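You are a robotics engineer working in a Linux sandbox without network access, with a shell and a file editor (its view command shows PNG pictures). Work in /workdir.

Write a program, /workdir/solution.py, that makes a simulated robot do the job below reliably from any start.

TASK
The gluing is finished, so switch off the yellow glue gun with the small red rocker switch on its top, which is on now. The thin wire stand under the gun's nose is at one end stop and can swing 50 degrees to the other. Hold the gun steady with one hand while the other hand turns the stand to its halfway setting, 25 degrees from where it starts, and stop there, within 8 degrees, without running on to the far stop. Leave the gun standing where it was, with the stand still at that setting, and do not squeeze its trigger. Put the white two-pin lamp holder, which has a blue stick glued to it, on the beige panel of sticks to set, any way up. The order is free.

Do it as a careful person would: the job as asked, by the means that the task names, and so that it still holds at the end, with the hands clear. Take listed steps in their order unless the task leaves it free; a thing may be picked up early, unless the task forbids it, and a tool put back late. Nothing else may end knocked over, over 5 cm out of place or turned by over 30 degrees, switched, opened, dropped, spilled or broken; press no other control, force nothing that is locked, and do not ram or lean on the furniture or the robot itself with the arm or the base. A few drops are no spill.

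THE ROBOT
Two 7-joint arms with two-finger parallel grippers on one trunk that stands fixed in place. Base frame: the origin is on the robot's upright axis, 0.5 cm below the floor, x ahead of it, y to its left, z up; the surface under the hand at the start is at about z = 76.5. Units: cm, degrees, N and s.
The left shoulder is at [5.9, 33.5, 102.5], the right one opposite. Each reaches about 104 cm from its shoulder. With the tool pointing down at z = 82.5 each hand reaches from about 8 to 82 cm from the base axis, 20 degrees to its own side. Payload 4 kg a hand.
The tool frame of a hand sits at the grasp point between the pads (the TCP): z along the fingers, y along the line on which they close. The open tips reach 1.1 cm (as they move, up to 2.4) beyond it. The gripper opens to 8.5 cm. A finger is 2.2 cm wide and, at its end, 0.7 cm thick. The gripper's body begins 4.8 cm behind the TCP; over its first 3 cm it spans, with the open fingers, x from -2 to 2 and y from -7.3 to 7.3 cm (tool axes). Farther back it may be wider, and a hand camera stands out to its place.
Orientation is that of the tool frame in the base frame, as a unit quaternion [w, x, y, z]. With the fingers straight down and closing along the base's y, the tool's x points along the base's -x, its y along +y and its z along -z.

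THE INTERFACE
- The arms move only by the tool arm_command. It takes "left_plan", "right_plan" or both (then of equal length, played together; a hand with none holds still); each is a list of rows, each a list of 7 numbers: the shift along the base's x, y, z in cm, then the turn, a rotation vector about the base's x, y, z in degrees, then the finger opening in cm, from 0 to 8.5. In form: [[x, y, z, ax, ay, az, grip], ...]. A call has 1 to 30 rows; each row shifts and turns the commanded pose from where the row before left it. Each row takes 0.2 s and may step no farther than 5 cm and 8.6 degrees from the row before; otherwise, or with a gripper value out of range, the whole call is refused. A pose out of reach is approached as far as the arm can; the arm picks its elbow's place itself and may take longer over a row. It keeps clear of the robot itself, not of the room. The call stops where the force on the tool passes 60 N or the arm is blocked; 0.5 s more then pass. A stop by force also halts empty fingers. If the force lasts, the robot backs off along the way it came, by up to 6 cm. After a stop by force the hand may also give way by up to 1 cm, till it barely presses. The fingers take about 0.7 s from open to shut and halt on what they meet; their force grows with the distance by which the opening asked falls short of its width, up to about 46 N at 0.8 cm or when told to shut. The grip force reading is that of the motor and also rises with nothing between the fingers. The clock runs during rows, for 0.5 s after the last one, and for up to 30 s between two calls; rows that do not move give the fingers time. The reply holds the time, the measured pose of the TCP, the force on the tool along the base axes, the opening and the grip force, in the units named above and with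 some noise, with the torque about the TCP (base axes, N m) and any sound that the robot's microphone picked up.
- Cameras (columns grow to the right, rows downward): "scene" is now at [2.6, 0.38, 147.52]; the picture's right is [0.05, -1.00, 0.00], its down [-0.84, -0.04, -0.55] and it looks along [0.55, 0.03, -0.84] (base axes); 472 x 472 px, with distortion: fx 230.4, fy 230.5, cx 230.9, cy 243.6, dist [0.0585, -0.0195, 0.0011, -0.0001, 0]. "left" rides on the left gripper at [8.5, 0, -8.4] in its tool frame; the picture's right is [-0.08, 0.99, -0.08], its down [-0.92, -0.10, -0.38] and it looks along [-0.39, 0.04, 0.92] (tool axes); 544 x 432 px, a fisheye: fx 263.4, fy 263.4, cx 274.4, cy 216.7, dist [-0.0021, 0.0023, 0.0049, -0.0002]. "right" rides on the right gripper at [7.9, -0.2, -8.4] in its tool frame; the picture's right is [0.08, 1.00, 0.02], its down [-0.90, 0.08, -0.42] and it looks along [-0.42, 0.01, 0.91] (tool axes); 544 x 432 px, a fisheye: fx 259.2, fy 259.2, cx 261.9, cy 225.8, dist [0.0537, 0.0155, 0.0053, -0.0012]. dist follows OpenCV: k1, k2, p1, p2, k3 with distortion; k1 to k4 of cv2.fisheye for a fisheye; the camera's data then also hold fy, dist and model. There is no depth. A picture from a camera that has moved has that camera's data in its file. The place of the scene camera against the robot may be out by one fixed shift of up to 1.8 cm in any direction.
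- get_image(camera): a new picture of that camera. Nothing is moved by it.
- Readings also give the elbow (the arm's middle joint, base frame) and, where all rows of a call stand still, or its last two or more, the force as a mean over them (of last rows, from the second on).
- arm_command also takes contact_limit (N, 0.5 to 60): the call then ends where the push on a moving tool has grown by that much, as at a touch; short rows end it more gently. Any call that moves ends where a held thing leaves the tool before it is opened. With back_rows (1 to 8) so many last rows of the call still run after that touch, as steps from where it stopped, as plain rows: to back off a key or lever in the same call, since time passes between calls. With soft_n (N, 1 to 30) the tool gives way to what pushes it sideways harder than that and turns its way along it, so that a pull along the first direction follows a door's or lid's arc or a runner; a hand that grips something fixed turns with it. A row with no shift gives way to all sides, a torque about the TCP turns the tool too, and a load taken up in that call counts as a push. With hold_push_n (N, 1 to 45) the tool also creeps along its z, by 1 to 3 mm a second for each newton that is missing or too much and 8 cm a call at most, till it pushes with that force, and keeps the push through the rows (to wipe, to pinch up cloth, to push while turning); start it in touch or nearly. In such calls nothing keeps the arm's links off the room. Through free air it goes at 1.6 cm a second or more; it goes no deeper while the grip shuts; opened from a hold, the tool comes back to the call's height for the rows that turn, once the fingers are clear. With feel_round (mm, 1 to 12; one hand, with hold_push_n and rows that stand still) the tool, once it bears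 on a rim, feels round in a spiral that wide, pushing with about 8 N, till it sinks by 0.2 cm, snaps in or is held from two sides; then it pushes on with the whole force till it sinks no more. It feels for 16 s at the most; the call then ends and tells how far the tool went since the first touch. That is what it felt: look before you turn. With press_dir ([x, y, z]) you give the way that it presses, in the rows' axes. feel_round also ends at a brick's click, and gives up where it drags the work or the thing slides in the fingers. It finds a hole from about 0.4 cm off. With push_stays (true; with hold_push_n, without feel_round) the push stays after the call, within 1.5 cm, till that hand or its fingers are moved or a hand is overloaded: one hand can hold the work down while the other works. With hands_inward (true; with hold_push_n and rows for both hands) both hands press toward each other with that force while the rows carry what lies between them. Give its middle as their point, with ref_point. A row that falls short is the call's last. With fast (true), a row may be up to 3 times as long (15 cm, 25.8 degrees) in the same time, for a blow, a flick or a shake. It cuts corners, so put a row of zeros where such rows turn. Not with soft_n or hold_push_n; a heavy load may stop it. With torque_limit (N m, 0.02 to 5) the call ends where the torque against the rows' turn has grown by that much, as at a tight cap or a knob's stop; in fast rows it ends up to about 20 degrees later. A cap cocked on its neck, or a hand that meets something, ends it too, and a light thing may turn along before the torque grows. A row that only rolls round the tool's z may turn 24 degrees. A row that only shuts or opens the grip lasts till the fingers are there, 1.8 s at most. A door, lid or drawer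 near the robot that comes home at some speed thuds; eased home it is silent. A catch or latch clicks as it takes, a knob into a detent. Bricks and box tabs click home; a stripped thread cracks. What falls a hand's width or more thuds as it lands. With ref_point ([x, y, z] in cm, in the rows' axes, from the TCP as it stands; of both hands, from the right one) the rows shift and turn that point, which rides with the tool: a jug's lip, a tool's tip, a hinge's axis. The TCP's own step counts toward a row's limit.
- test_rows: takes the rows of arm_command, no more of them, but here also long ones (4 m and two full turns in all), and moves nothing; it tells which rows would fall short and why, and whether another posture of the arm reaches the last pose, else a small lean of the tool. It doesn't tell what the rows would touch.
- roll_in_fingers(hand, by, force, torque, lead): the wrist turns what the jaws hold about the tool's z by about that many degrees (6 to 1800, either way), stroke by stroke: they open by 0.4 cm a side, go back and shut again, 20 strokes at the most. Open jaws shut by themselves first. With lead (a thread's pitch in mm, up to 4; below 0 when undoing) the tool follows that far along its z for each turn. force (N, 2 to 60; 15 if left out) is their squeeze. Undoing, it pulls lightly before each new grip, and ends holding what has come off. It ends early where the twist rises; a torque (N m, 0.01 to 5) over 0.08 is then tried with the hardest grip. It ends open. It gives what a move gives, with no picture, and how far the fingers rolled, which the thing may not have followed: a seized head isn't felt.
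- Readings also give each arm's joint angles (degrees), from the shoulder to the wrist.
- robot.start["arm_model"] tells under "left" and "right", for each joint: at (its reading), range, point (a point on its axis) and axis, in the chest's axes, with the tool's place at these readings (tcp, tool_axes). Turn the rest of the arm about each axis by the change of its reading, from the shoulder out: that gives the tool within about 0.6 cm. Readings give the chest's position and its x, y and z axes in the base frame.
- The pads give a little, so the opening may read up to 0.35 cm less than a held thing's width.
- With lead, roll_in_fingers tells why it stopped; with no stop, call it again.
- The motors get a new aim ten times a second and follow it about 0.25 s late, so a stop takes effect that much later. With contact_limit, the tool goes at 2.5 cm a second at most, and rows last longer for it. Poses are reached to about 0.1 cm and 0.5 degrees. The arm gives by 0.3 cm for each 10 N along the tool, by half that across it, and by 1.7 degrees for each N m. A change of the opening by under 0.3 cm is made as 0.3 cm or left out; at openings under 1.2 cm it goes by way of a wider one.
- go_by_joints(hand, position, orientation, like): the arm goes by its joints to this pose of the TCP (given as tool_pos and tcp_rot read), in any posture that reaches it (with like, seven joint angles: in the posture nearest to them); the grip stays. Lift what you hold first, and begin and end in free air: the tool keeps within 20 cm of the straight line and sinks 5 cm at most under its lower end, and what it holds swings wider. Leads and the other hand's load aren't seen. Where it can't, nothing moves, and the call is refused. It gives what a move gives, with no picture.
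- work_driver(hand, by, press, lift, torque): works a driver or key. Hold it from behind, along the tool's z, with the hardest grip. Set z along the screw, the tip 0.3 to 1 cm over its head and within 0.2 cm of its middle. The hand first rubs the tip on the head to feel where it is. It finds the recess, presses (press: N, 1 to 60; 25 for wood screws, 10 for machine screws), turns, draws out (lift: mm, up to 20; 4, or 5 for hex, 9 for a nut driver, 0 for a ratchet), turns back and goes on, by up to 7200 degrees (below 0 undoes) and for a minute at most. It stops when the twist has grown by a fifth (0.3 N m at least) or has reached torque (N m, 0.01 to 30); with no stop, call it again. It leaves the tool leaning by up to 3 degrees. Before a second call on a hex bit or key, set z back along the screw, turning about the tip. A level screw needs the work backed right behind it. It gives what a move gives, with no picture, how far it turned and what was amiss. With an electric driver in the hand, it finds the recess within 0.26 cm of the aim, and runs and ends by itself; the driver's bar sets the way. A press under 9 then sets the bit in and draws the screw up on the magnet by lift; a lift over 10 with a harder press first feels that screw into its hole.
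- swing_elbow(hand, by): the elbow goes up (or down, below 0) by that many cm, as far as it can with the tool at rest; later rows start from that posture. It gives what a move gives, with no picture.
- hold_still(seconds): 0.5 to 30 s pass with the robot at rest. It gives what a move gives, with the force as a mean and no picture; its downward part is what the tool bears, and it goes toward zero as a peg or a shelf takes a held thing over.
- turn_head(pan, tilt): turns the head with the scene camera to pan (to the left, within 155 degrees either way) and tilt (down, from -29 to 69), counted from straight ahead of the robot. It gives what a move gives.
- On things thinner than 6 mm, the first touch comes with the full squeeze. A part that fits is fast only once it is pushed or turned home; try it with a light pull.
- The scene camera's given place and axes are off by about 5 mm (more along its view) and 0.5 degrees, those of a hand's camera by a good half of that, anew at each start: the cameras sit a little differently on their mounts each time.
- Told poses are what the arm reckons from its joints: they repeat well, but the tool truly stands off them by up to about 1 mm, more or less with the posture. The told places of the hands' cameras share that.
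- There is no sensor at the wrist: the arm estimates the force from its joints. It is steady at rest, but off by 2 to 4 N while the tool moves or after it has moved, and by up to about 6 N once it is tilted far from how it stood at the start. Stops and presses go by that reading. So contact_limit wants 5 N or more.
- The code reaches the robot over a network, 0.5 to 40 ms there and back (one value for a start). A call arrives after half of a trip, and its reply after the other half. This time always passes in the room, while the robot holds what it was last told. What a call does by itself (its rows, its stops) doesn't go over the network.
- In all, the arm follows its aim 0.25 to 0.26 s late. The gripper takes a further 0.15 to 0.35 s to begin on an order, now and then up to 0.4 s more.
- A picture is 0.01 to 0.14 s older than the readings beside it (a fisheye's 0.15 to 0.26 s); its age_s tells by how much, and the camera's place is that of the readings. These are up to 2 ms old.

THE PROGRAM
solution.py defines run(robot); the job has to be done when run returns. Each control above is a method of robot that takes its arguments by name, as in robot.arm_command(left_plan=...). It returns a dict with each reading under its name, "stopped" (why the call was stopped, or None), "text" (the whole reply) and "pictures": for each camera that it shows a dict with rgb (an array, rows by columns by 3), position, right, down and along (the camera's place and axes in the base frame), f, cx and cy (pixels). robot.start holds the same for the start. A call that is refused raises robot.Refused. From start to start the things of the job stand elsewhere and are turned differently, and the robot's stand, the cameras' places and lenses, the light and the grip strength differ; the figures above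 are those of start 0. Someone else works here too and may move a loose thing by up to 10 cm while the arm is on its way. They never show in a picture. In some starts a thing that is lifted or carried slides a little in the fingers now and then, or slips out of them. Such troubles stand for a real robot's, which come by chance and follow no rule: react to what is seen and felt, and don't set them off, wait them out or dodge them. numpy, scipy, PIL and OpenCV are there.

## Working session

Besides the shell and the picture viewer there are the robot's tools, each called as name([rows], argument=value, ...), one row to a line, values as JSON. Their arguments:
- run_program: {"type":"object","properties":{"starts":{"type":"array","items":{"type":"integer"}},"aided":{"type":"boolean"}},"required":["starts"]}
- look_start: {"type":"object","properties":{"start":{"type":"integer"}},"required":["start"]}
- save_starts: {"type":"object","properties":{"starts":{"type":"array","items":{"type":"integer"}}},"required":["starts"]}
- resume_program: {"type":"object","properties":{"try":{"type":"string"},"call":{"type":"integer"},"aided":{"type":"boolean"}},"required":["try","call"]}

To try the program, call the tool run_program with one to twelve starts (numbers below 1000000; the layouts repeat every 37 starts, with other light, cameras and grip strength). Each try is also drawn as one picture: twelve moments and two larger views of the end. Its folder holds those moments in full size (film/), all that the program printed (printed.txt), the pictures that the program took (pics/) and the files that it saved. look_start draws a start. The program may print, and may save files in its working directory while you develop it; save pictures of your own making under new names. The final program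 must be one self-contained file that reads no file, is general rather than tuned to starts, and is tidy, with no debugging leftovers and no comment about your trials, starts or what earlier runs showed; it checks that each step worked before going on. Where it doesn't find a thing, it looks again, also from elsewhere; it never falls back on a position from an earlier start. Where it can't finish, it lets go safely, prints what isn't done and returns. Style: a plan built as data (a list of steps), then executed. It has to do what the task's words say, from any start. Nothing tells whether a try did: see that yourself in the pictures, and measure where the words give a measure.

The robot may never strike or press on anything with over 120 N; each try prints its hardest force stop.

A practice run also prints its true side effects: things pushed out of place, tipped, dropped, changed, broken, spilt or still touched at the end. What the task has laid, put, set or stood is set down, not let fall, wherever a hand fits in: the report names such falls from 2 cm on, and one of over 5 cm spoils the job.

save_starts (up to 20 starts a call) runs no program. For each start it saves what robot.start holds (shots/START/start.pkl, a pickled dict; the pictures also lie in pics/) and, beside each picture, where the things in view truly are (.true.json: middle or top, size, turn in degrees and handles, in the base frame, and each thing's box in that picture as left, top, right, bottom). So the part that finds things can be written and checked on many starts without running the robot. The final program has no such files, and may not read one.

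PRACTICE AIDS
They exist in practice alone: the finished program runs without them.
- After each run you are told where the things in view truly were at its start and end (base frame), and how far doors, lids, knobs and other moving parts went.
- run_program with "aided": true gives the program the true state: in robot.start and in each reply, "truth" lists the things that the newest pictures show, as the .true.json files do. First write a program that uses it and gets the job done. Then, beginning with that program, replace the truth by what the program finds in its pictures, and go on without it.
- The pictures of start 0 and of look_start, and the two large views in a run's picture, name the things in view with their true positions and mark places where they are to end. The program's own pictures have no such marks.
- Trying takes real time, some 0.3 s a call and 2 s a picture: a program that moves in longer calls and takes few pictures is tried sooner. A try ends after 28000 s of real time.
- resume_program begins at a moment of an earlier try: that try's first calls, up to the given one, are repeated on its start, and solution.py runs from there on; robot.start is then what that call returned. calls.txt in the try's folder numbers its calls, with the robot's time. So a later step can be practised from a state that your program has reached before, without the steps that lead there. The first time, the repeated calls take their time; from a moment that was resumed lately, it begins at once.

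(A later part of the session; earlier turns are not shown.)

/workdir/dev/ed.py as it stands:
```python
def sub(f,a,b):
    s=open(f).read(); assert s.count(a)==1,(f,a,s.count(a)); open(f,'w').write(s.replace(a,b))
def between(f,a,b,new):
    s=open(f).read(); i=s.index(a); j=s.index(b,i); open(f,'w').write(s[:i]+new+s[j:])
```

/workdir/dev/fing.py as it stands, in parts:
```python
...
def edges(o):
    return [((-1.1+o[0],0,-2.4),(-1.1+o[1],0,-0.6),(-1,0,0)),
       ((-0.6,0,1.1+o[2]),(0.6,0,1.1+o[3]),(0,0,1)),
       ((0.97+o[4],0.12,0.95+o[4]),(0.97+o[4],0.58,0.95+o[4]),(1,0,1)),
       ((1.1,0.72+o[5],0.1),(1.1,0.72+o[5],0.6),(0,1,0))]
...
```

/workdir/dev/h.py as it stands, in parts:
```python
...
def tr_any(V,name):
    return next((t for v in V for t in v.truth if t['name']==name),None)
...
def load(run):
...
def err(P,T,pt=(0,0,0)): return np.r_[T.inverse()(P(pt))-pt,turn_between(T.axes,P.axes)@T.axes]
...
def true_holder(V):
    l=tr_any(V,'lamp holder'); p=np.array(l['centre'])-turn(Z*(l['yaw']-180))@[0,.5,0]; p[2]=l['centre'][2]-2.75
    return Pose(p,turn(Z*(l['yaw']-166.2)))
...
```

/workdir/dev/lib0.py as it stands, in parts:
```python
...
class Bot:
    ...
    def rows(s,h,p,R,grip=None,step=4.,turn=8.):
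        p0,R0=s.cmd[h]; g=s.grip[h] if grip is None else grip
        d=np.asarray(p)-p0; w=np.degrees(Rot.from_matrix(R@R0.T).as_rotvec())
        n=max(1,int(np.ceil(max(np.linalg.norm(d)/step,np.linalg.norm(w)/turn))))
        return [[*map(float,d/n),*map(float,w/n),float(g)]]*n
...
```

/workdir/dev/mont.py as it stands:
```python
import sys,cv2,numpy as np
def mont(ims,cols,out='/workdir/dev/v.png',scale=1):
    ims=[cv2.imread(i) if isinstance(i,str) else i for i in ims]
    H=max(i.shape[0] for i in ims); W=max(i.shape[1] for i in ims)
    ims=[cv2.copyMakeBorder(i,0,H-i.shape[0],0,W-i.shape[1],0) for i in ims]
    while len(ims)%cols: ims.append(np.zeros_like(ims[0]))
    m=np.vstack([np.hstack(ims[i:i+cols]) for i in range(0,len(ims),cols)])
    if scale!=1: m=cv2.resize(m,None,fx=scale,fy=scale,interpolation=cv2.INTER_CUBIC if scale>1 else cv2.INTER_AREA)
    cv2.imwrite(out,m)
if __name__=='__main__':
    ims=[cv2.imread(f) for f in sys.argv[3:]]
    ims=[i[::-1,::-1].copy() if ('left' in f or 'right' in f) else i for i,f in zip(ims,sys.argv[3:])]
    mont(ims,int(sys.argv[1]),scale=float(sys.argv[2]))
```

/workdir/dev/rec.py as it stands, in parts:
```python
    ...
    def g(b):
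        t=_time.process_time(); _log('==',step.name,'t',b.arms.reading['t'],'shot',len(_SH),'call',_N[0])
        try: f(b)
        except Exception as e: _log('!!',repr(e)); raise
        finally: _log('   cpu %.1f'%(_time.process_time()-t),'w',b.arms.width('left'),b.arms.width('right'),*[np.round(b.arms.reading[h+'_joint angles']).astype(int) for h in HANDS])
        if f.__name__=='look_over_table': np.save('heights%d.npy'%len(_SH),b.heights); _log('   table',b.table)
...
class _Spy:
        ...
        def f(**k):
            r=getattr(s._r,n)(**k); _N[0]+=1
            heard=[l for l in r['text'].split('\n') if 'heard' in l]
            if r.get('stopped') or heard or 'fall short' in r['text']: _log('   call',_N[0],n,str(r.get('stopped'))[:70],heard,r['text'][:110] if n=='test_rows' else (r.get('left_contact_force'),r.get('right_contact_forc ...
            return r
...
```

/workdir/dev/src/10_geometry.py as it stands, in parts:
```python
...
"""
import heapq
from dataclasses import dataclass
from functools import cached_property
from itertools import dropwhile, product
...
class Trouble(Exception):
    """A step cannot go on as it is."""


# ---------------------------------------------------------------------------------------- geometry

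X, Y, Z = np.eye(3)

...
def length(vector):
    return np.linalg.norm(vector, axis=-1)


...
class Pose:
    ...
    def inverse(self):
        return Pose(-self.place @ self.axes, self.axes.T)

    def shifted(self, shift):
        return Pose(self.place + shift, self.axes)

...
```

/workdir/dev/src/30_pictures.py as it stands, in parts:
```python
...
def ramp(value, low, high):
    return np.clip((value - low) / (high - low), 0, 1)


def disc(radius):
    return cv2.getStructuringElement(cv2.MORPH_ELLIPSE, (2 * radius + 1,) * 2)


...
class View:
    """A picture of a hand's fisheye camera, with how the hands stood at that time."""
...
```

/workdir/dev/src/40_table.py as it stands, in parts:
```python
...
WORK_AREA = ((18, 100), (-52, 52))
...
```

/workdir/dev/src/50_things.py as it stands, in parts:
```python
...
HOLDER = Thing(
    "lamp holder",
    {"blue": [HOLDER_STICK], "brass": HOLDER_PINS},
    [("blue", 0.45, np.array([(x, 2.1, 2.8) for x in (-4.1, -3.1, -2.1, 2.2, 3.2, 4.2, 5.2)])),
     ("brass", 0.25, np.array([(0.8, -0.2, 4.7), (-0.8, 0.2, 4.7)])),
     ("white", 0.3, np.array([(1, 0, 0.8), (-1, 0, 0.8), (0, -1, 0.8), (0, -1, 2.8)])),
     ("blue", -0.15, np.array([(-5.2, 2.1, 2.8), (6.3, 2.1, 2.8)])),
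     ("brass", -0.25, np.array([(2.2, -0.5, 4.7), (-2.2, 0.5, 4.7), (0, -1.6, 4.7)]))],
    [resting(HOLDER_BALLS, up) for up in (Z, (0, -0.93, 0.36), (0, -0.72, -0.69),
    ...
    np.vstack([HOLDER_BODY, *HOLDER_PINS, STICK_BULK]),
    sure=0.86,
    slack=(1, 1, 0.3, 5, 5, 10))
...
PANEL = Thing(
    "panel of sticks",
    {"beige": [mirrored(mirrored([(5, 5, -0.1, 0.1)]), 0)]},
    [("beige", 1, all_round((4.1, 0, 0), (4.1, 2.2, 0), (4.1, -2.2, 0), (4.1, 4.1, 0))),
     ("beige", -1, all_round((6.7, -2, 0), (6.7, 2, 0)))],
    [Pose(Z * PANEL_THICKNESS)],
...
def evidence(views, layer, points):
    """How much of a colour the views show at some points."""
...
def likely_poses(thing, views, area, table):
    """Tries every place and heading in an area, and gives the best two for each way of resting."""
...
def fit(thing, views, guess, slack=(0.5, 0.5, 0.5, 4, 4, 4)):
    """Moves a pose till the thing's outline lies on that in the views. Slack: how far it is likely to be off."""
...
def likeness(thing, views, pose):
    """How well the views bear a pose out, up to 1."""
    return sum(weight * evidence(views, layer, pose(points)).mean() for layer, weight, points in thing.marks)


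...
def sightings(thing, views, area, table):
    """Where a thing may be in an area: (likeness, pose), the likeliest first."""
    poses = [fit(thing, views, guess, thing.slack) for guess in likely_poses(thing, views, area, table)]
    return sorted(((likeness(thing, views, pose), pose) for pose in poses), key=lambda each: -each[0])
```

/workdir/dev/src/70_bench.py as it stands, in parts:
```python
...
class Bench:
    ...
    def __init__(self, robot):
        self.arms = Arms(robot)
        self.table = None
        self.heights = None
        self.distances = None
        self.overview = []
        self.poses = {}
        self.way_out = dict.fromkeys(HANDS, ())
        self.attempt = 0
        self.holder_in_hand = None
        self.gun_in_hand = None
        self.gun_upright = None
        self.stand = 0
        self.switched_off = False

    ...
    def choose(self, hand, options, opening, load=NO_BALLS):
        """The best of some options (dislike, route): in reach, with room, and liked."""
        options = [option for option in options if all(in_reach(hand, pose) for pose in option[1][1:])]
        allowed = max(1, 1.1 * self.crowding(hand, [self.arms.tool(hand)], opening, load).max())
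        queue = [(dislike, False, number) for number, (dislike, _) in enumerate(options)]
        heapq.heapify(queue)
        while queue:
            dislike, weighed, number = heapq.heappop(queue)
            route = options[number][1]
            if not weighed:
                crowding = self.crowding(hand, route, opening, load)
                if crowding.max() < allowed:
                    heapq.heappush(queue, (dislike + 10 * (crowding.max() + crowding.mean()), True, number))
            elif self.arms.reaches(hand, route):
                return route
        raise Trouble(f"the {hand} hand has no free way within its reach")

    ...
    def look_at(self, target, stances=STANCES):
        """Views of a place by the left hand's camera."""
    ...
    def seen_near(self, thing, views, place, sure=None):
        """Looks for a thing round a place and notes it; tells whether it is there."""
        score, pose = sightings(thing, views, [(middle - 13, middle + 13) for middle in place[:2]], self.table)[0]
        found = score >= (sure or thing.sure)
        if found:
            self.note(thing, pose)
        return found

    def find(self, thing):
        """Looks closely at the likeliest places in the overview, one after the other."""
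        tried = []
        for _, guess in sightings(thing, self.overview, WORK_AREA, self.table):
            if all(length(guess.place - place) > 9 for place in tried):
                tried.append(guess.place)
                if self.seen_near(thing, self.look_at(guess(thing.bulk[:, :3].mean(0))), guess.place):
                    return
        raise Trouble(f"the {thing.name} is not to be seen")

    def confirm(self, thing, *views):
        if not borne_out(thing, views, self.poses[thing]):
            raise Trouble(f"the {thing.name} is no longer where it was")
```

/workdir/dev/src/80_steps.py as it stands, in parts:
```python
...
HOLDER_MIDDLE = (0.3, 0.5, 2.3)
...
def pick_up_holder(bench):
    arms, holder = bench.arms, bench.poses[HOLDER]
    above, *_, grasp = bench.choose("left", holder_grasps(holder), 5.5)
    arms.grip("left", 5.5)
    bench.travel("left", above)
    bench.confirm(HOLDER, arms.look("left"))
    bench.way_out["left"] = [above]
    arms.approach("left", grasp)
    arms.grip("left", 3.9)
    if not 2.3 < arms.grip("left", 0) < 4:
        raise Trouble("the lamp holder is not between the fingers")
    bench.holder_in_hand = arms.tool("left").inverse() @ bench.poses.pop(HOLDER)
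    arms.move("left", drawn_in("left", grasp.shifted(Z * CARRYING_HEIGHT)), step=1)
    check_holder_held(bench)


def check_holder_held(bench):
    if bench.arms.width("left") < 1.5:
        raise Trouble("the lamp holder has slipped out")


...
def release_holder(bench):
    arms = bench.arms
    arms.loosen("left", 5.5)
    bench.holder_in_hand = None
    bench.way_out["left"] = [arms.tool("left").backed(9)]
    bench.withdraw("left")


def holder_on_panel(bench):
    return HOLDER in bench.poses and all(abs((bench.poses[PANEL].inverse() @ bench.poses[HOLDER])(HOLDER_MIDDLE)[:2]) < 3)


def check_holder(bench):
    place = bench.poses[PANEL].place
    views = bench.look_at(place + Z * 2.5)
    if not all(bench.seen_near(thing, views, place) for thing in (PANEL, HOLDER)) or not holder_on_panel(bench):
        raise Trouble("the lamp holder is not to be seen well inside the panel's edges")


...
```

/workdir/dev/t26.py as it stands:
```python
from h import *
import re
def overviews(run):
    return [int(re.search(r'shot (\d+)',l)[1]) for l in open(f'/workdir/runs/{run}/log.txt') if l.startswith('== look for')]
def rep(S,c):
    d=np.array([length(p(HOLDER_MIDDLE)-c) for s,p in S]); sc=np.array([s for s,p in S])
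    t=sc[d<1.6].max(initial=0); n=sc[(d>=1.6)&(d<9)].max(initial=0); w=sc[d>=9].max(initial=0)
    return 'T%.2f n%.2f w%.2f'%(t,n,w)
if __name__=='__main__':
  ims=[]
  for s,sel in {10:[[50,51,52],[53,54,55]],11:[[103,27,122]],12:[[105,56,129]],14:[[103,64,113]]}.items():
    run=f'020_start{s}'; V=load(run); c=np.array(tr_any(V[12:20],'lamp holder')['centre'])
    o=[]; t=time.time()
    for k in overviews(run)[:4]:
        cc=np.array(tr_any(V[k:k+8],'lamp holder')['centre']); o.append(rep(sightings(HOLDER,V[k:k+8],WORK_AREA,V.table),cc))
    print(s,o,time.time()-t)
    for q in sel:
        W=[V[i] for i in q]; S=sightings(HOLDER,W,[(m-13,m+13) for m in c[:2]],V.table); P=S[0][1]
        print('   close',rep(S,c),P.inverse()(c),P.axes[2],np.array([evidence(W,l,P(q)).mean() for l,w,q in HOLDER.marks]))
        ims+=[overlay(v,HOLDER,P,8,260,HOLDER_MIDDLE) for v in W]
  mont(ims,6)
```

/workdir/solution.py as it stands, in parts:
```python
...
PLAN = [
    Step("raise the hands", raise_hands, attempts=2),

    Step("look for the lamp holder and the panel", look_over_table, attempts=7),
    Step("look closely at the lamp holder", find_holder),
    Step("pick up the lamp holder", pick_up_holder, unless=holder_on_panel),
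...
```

View /workdir/dev/v.png

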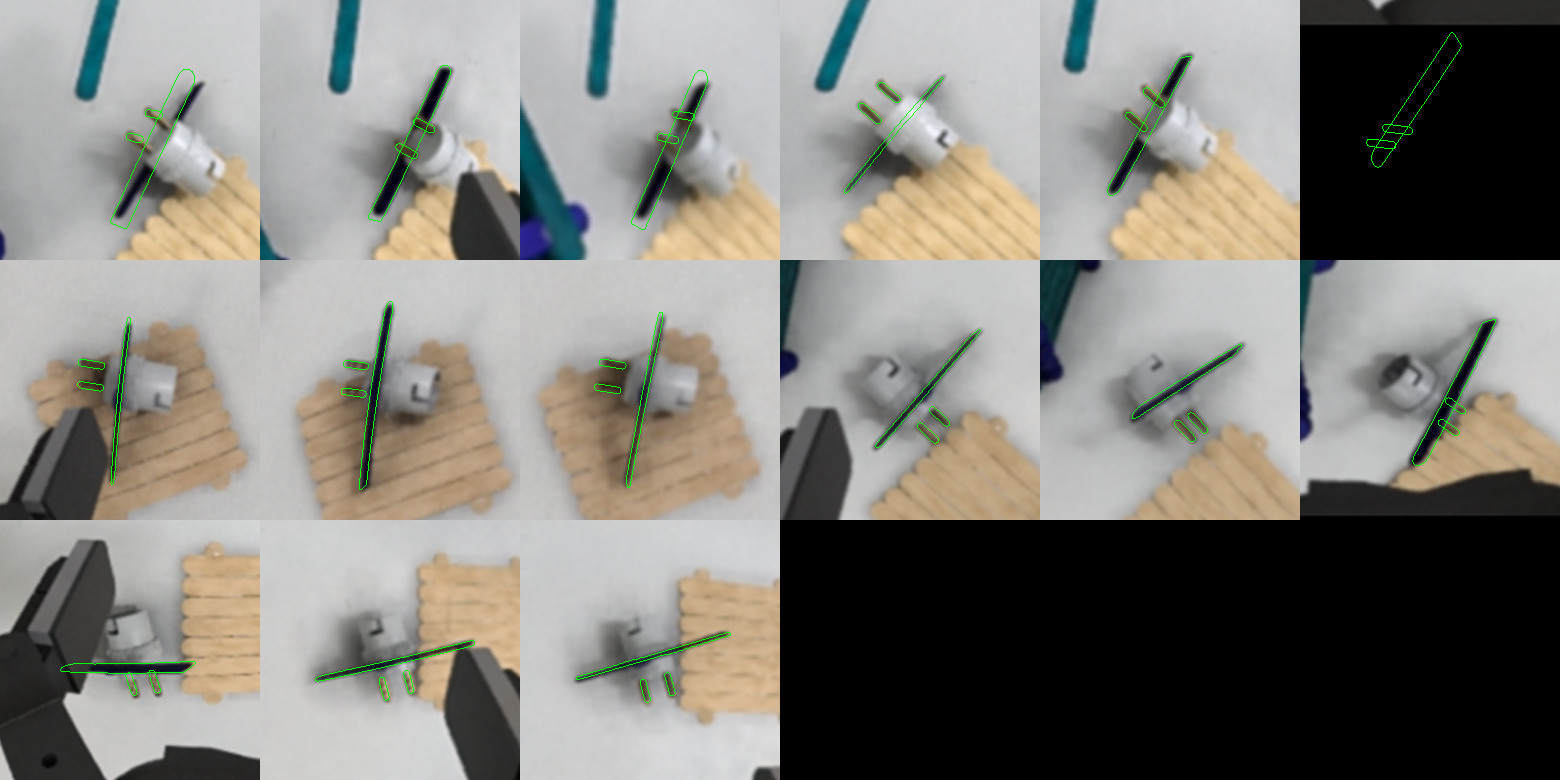

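```bash
cd /workdir/dev && cat > t27.py <<'E'
from t26 import *
def sets():
    for r in RUNS: yield r,[range(8),range(12,15)]
    for r in sorted(x.split('/')[-1] for x in glob.glob('/workdir/runs/01[89]_*')+glob.glob('/workdir/runs/02*')):
        L=open(f'/workdir/runs/{r}/log.txt').read()
        ks=overviews(r); q=[range(k,k+8) for k in (ks[:4] if r>='020' else ks[:2])]+[range(8,11)]
        q+=[range(int(k),int(k)+3) for k in re.findall(r'== check that the lamp.*shot (\d+)',L)]
        q+={'020_start10':[[50,51,52],[53,54,55]],'020_start11':[[103,27,122]],'020_start12':[[105,56,129]],'020_start14':[[103,64,113]]}.get(r,[])
        yield r,q
if __name__=='__main__':
  out=[]
  for n,(r,Q) in enumerate(sets()):
    if n%2!=int(sys.argv[1]): continue
    V=load(r)
    for q in Q:
        W=[V[i] for i in q]; t=tr_any(W,'lamp holder')
        if not t: continue
        c=np.array(t['centre']); far=len(W)>3
        G=list(likely_poses(HOLDER,W,WORK_AREA if far else [(m-13,m+13) for m in c[:2]],V.table))
        C=[(g,fit(HOLDER,W,g,HOLDER.slack)) for g in G]
        out.append((r,list(q),c,t['tilt'],[(g.place,g.axes,p.place,p.axes) for g,p in C]))
  pickle.dump(out,open(f'cand{sys.argv[1]}.pkl','wb'))
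E
export OMP_NUM_THREADS=1 OPENBLAS_NUM_THREADS=1; (timeout 570 python t27.py 0 & timeout 570 python t27.py 1; wait); ls -la cand*
```

```text
-rw-r--r-- 1 agent agent 233259 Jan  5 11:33 cand0.pkl
-rw-r--r-- 1 agent agent 227420 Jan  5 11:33 cand1.pkl
```

```bash
cd /workdir/dev && cat > t28.py <<'E'
from h import *
def shaded(self):
    b=self.brightness
    return np.minimum(cv2.erode(self.white,disc(2)),ramp(1-b/cv2.morphologyEx(b,cv2.MORPH_CLOSE,disc(13)),.06,.18))
View.shaded=cached_property(shaded); View.shaded.__set_name__(View,'shaded')
A=np.array
F={'stick':('blue',A([(x,2.1,2.8) for x in (-4.1,-3.1,-2.1,2.2,3.2,4.2,5.2)])),
 'stick2':('blue',A([(x,2.1,2.8) for x in (-4.,-3.3,-2.6,2.7,3.5,4.3,5.1)])),
 'pins':('brass',HOLDER.marks[1][2]),'white':('white',HOLDER.marks[2][2]),'ends':('blue',HOLDER.marks[3][2]),'around':('brass',HOLDER.marks[4][2]),
 'shaded':('shaded',HOLDER.marks[2][2]),'bluebody':('blue',HOLDER.marks[2][2][:3])}
D=pickle.load(open(f'cand{sys.argv[1]}.pkl','rb')); rows=[]; last=None
for r,q,c,tilt,C in D:
    if r!=last: V=load(r); last=r
    W=[V[i] for i in q]
    for gp,ga,pp,pa in C:
        P=Pose(pp,pa); d=length(P((.15,.45,2.75))-c); tl=abs(180-np.degrees(np.arccos(pa[2,2]))-tilt)
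        rows.append(dict(r=r,k=q[0],far=len(W)>3,up=tilt>170,d=d,tl=tl,drift=np.degrees(np.arccos(min(1,ga[2]@pa[2]))),dz=pp[2]-gp[2],**{k:evidence(W,l,P(p)).mean() for k,(l,p) in F.items()}))
pickle.dump(rows,open(f'feat{sys.argv[1]}.pkl','wb'))
E
export OMP_NUM_THREADS=1 OPENBLAS_NUM_THREADS=1; (timeout 570 python t28.py 0 & timeout 570 python t28.py 1; wait)
cat > t29.py <<'E'
import pickle,numpy as np
np.set_printoptions(precision=2,suppress=True,linewidth=170)
R=pickle.load(open('feat0.pkl','rb'))+pickle.load(open('feat1.pkl','rb'))
K=[k for k in R[0] if k not in('r','k','far','up','d','tl')]; print(K)
true=lambda x:x['d']<1 and x['tl']<25
for far in(1,0):
  for up in(1,0):
    M=np.array([[x[k] for k in K] for x in R if x['far']==far and x['up']==up and true(x) and x['d']<.6]); print('far',far,'up',up,len(M)); print(np.percentile(M,[5,50,95],axis=0))
def ev(w):
    sc=lambda x:sum(w[k]*x[k] for k in w); print(w)
    for far in(1,0):
      for up in(1,0):
        o=[]
        for key in sorted({(x['r'],x['k']) for x in R if x['far']==far and x['up']==up}):
            S=[x for x in R if (x['r'],x['k'])==key]
            o.append([max([sc(x) for x in S if f(x)],default=0) for f in (true,lambda x:not true(x) and x['d']<9,lambda x:x['d']>=9)])
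        o=np.array(o); print('  far',far,'up',up,'true',np.sort(o[:,0])[:5],'wrong',np.sort(o[:,2])[-2:],'margin near',np.sort(o[:,0]-o[:,1])[:3],'far',np.sort(o[:,0]-o[:,2])[:4])
if __name__=='__main__':
  ev(dict(stick=.45,pins=.25,white=.3,ends=-.15,around=-.25))
  ev(dict(stick2=.4,pins=.35,white=.25,ends=-.1,around=-.25,drift=-.003))
  ev(dict(stick2=.35,pins=.3,white=.2,shaded=.15,ends=-.1,around=-.2,drift=-.003))
E
python t29.py
```

```text
['drift', 'dz', 'stick', 'stick2', 'pins', 'white', 'ends', 'around', 'shaded', 'bluebody']
far 1 up 1 32
[[ 0.32 -0.27  0.87  0.87  0.37  0.93  0.03  0.    0.52  0.22]
 [ 1.18 -0.11  0.96  0.96  0.58  0.99  0.08  0.    0.78  0.4 ]
 [ 2.57  0.3   0.99  0.99  0.89  0.99  0.18  0.18  0.85  0.5 ]]
far 1 up 0 25
[[ 1.24 -0.56  0.68  0.65  0.54  0.97  0.02  0.12  0.61  0.01]
 [10.03 -0.28  0.79  0.79  0.71  0.99  0.1   0.22  0.81  0.14]
 [14.65  0.12  0.92  0.9   0.78  0.99  0.41  0.36  0.89  0.57]]
far 0 up 1 31
[[ 0.55 -0.1   0.98  0.98  0.95  0.97  0.    0.    0.32  0.  ]
 [ 1.66 -0.01  0.98  0.98  0.98  0.98  0.    0.    0.46  0.07]
 [ 2.29  0.33  0.98  0.98  0.98  0.98  0.03  0.21  0.56  0.16]]
far 0 up 0 19
[[ 2.01 -0.35  0.39  0.36  0.7   0.97  0.    0.1   0.26  0.02]
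 [ 8.18  0.07  0.68  0.71  0.96  0.98  0.02  0.24  0.56  0.07]
 [14.15  0.59  0.98  0.98  0.98  0.98  0.19  0.36  0.84  0.33]]
{'stick': 0.45, 'pins': 0.25, 'white': 0.3, 'ends': -0.15, 'around': -0.25}
  far 1 up 1 true [0.76 0.77 0.78 0.8  0.8 ] wrong [0.72 0.73] margin near [0.07 0.08 0.08] far [0.05 0.08 0.08 0.09]
  far 1 up 0 true [0.64 0.66 0.66 0.7  0.73] wrong [0.71 0.72] margin near [0.1  0.13 0.15] far [-0.05 -0.04 -0.03  0.01]
  far 0 up 1 true [0.89 0.91 0.94 0.94 0.95] wrong [0.69 0.71] margin near [0.17 0.19 0.21] far [0.2  0.25 0.25 0.26]
  far 0 up 0 true [0.78 0.85 0.88 0.88 0.92] wrong [0.65 0.68] margin near [-0.03  0.1   0.12] far [0.13 0.2  0.25 0.34]
{'stick2': 0.4, 'pins': 0.35, 'white': 0.25, 'ends': -0.1, 'around': -0.25, 'drift': -0.003}
  far 1 up 1 true [0.71 0.73 0.74 0.74 0.75] wrong [0.62 0.64] margin near [0.1  0.1  0.11] far [0.1  0.12 0.13 0.13]
  far 1 up 0 true [0.64 0.65 0.66 0.68 0.69] wrong [0.63 0.66] margin near [0.15 0.16 0.17] far [0.03 0.04 0.05 0.05]
  far 0 up 1 true [0.88 0.91 0.93 0.94 0.94] wrong [0.61 0.69] margin near [0.21 0.21 0.25] far [0.26 0.3  0.34 0.36]
  far 0 up 0 true [0.83 0.84 0.87 0.9  0.91] wrong [0.56 0.57] margin near [0.06 0.15 0.17] far [0.27 0.3  0.36 0.42]
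{'stick2': 0.35, 'pins': 0.3, 'white': 0.2, 'shaded': 0.15, 'ends': -0.1, 'around': -0.2, 'drift': -0.003}
  far 1 up 1 true [0.73 0.74 0.74 0.75 0.75] wrong [0.63 0.67] margin near [0.12 0.13 0.13] far [0.16 0.18 0.18 0.19]
  far 1 up 0 true [0.66 0.67 0.67 0.68 0.69] wrong [0.65 0.66] margin near [0.14 0.15 0.16] far [0.01 0.04 0.08 0.1 ]
  far 0 up 1 true [0.82 0.84 0.85 0.86 0.86] wrong [0.51 0.67] margin near [0.23 0.23 0.25] far [0.2  0.32 0.36 0.36]
  far 0 up 0 true [0.8  0.8  0.8  0.86 0.9 ] wrong [0.47 0.48] margin near [0.1  0.16 0.21] far [0.33 0.33 0.4  0.49]
```

```bash
cd /workdir/dev && python - <<'E'
from ed import *
f='src/50_things.py'
between(f,'    [("blue", 0.45,','     ("brass", -0.25','''    [("blue", 0.4, np.array([(x, 2.1, 2.8) for x in (-4, -3.3, -2.6, 2.7, 3.5, 4.3, 5.1)])),
     ("brass", 0.35, np.array([(0.8, -0.2, 4.7), (-0.8, 0.2, 4.7)])),
     ("white", 0.25, np.array([(1, 0, 0.8), (-1, 0, 0.8), (0, -1, 0.8), (0, -1, 2.8)])),
     ("blue", -0.1, np.array([(-5.2, 2.1, 2.8), (6.3, 2.1, 2.8)])),
''')
sub(f,'sure=0.86,','sure=0.77,')
between(f,'    poses = [fit(thing, views, guess, thing.slack)','\n\n\n','''    found = []
    for guess in likely_poses(thing, views, area, table):
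        pose = fit(thing, views, guess, thing.slack)
        off_rest = length(pose.axes[2] - guess.axes[2])
        found.append((likeness(thing, views, pose) - 0.2 * off_rest, pose))
    return sorted(found, key=lambda each: -each[0])''')
f='src/10_geometry.py'
sub(f,'''    """A step cannot go on as it is."""
''','''    """A step cannot go on as it is."""


class NoWay(Trouble):
    """A hand cannot get somewhere; it has met nothing."""
''')
sub(f,'import heapq\n','import heapq\nfrom contextlib import suppress\n')
f='src/70_bench.py'
sub(f,'raise Trouble(f"the {hand} hand has no free way','raise NoWay(f"the {hand} hand has no free way')
between(f,'    def find(self, thing):','    def confirm','''    def seen_closely(self, thing, guess):
        """Goes to look at where a thing is thought to be, and follows it if it is off to one side."""
        for _ in range(3):
            if not self.seen_near(thing, self.look_at(guess(thing.bulk[:, :3].mean(0))), guess.place):
                return False
            if length(self.poses[thing].place - guess.place) < 4:
                break
            guess = self.poses[thing]
        return True

    def find(self, thing):
        """Looks closely at the likeliest places in the overview, one after the other."""
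        tried = []
        for _, guess in sightings(thing, self.overview, WORK_AREA, self.table):
            if all(length(guess.place - place) > 9 for place in tried):
                tried.append(guess.place)
                with suppress(NoWay):
                    if self.seen_closely(thing, guess):
                        return
        raise Trouble(f"the {thing.name} is not to be seen")

''')
sub(f,'        self.holder_in_hand = None\n','        self.holder_in_hand = None\n        self.holder_set_down = False\n')
f='src/80_steps.py'
sub(f,'''bench.poses.pop(HOLDER)
''','''bench.poses.pop(HOLDER)
    bench.holder_set_down = False
''')
sub(f,'''    check_holder_held(bench)
    release_holder(bench)
''','''    check_holder_held(bench)
    bench.holder_set_down = True
    release_holder(bench)
''')
between(f,'def holder_on_panel(bench):','def check_holder(bench)','''def holder_on_panel(bench):
    """Whether the holder was set down, rather than let fall, and lies well inside the panel's edges."""
    if not bench.holder_set_down or HOLDER not in bench.poses:
        return False
    return all(abs((bench.poses[PANEL].inverse() @ bench.poses[HOLDER])(HOLDER_MIDDLE)[:2]) < 3)


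''')
E
cat > t30.py <<'E'
from t26 import *
for r in sorted(x.split('/')[-1] for x in glob.glob('/workdir/runs/019_*')+glob.glob('/workdir/runs/02*')):
    V=load(r); W=V[8:11]; H=true_holder(W); t=time.time(); S=sightings(HOLDER,W,[(m-13,m+13) for m in H.place[:2]],V.table); P=S[0][1]
    print(r,'%.2f %.1fs'%(S[0][0],time.time()-t),err(P,H,(0,0,2)),'conf',np.array([likeness(HOLDER,[V[11]],P.shifted(d)) for d in(0*X,X,-X,Y,-Y,2*X,-2*X,2*Y,-2*Y)]))
E
python t30.py
```

```text
019_start0 0.96 8.7s [-0.08 -0.    0.02 -1.12 -0.1  -0.27] conf [0.95 0.54 0.52 0.13 0.29 0.12 0.25 0.   0.46]
019_start1 0.98 8.6s [ 0.05  0.02  0.   -1.8  -0.61 -0.16] conf [0.95 0.52 0.52 0.24 0.18 0.63 0.45 0.24 0.12]
019_start3 0.98 8.7s [ 0.09  0.06  0.04 -2.   -0.5   0.33] conf [0.95 0.52 0.52 0.24 0.18 0.47 0.45 0.23 0.06]
019_start4 0.98 8.7s [-0.01 -0.02  0.05 -1.61 -0.26 -0.36] conf [0.95 0.52 0.51 0.24 0.31 0.59 0.48 0.24 0.24]
019_start5 0.98 8.8s [-0.03 -0.05  0.02 -1.98 -0.42 -0.4 ] conf [0.95 0.52 0.52 0.21 0.22 0.21 0.21 0.04 0.21]
019_start6 0.98 8.6s [-0.02  0.   -0.08 -1.95 -0.43  0.15] conf [0.95 0.52 0.52 0.27 0.24 0.38 0.25 0.14 0.24]
019_start8 0.98 9.3s [ 0.    0.02 -0.09 -1.87 -0.42 -0.13] conf [0.95 0.52 0.52 0.24 0.24 0.53 0.45 0.24 0.23]
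019_start9 0.98 8.8s [ 0.05  0.01  0.04 -1.65 -0.78  0.21] conf [0.95 0.52 0.52 0.25 0.38 0.6  0.49 0.24 0.18]
020_start10 0.98 8.8s [-0.02 -0.01  0.06 -1.9  -0.37 -0.03] conf [0.95 0.52 0.51 0.24 0.24 0.41 0.36 0.16 0.24]
020_start11 0.98 8.8s [ 0.04  0.02 -0.05 -2.09 -0.72  0.21] conf [0.95 0.52 0.52 0.24 0.24 0.61 0.46 0.24 0.24]
020_start12 0.98 8.3s [ 0.06 -0.01  0.09 -1.97 -0.69  0.64] conf [0.95 0.52 0.51 0.24 0.39 0.52 0.44 0.23 0.24]
020_start14 0.98 8.5s [ 0.01 -0.12  0.14 -1.68 -0.75  0.42] conf [0.95 0.52 0.48 0.25 0.21 0.63 0.51 0.24 0.11]Traceback (most recent call last):
  File "<stdin>", line 9, in <module>
  File "/workdir/dev/ed.py", line 4, in between
    s=open(f).read(); i=s.index(a); j=s.index(b,i); open(f,'w').write(s[:i]+new+s[j:])
                                      ~~~~~~~^^^^^
ValueError: substring not found
```

```bash
cd /workdir/dev && python - <<'E'
from ed import *
f='src/50_things.py'
between(f,'    poses = [fit(thing, views, guess, thing.slack)',', key=lambda each: -each[0])','''    found = []
    for guess in likely_poses(thing, views, area, table):
        pose = fit(thing, views, guess, thing.slack)
        off_rest = length(pose.axes[2] - guess.axes[2])
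        found.append((likeness(thing, views, pose) - 0.2 * off_rest, pose))
    return sorted(found''')
f='src/10_geometry.py'
sub(f,'''    """A step cannot go on as it is."""
''','''    """A step cannot go on as it is."""


class NoWay(Trouble):
    """A hand cannot get somewhere; it has met nothing."""
''')
sub(f,'import heapq\n','import heapq\nfrom contextlib import suppress\n')
f='src/70_bench.py'
sub(f,'raise Trouble(f"the {hand} hand has no free way','raise NoWay(f"the {hand} hand has no free way')
between(f,'    def find(self, thing):','    def confirm','''    def seen_closely(self, thing, guess):
        """Goes to look at where a thing is thought to be, and follows it if it is off to one side."""
        for _ in range(3):
            if not self.seen_near(thing, self.look_at(guess(thing.bulk[:, :3].mean(0))), guess.place):
                return False
            if length(self.poses[thing].place - guess.place) < 4:
                break
            guess = self.poses[thing]
        return True

    def find(self, thing):
        """Looks closely at the likeliest places in the overview, one after the other."""
        tried = []
        for _, guess in sightings(thing, self.overview, WORK_AREA, self.table):
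            if all(length(guess.place - place) > 9 for place in tried):
                tried.append(guess.place)
                with suppress(NoWay):
                    if self.seen_closely(thing, guess):
                        return
        raise Trouble(f"the {thing.name} is not to be seen")

''')
sub(f,'        self.holder_in_hand = None\n','        self.holder_in_hand = None\n        self.holder_set_down = False\n')
f='src/80_steps.py'
sub(f,'''bench.poses.pop(HOLDER)
''','''bench.poses.pop(HOLDER)
    bench.holder_set_down = False
''')
sub(f,'''    check_holder_held(bench)
    release_holder(bench)
''','''    check_holder_held(bench)
    bench.holder_set_down = True
    release_holder(bench)
''')
between(f,'def holder_on_panel(bench):','def check_holder(bench)','''def holder_on_panel(bench):
    """Whether the holder was set down, rather than let fall, and lies well inside the panel's edges."""
    if not bench.holder_set_down or HOLDER not in bench.poses:
        return False
    return all(abs((bench.poses[PANEL].inverse() @ bench.poses[HOLDER])(HOLDER_MIDDLE)[:2]) < 3)


''')
E
cat > nogun.py <<'E'

PLAN[7:14]=[]
E
cat src/*.py rec.py inj.py nogun.py > ../solution.py && cd .. && python -c "
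import ast;ast.parse(open('solution.py').read())"
```

```text
(no output)
```

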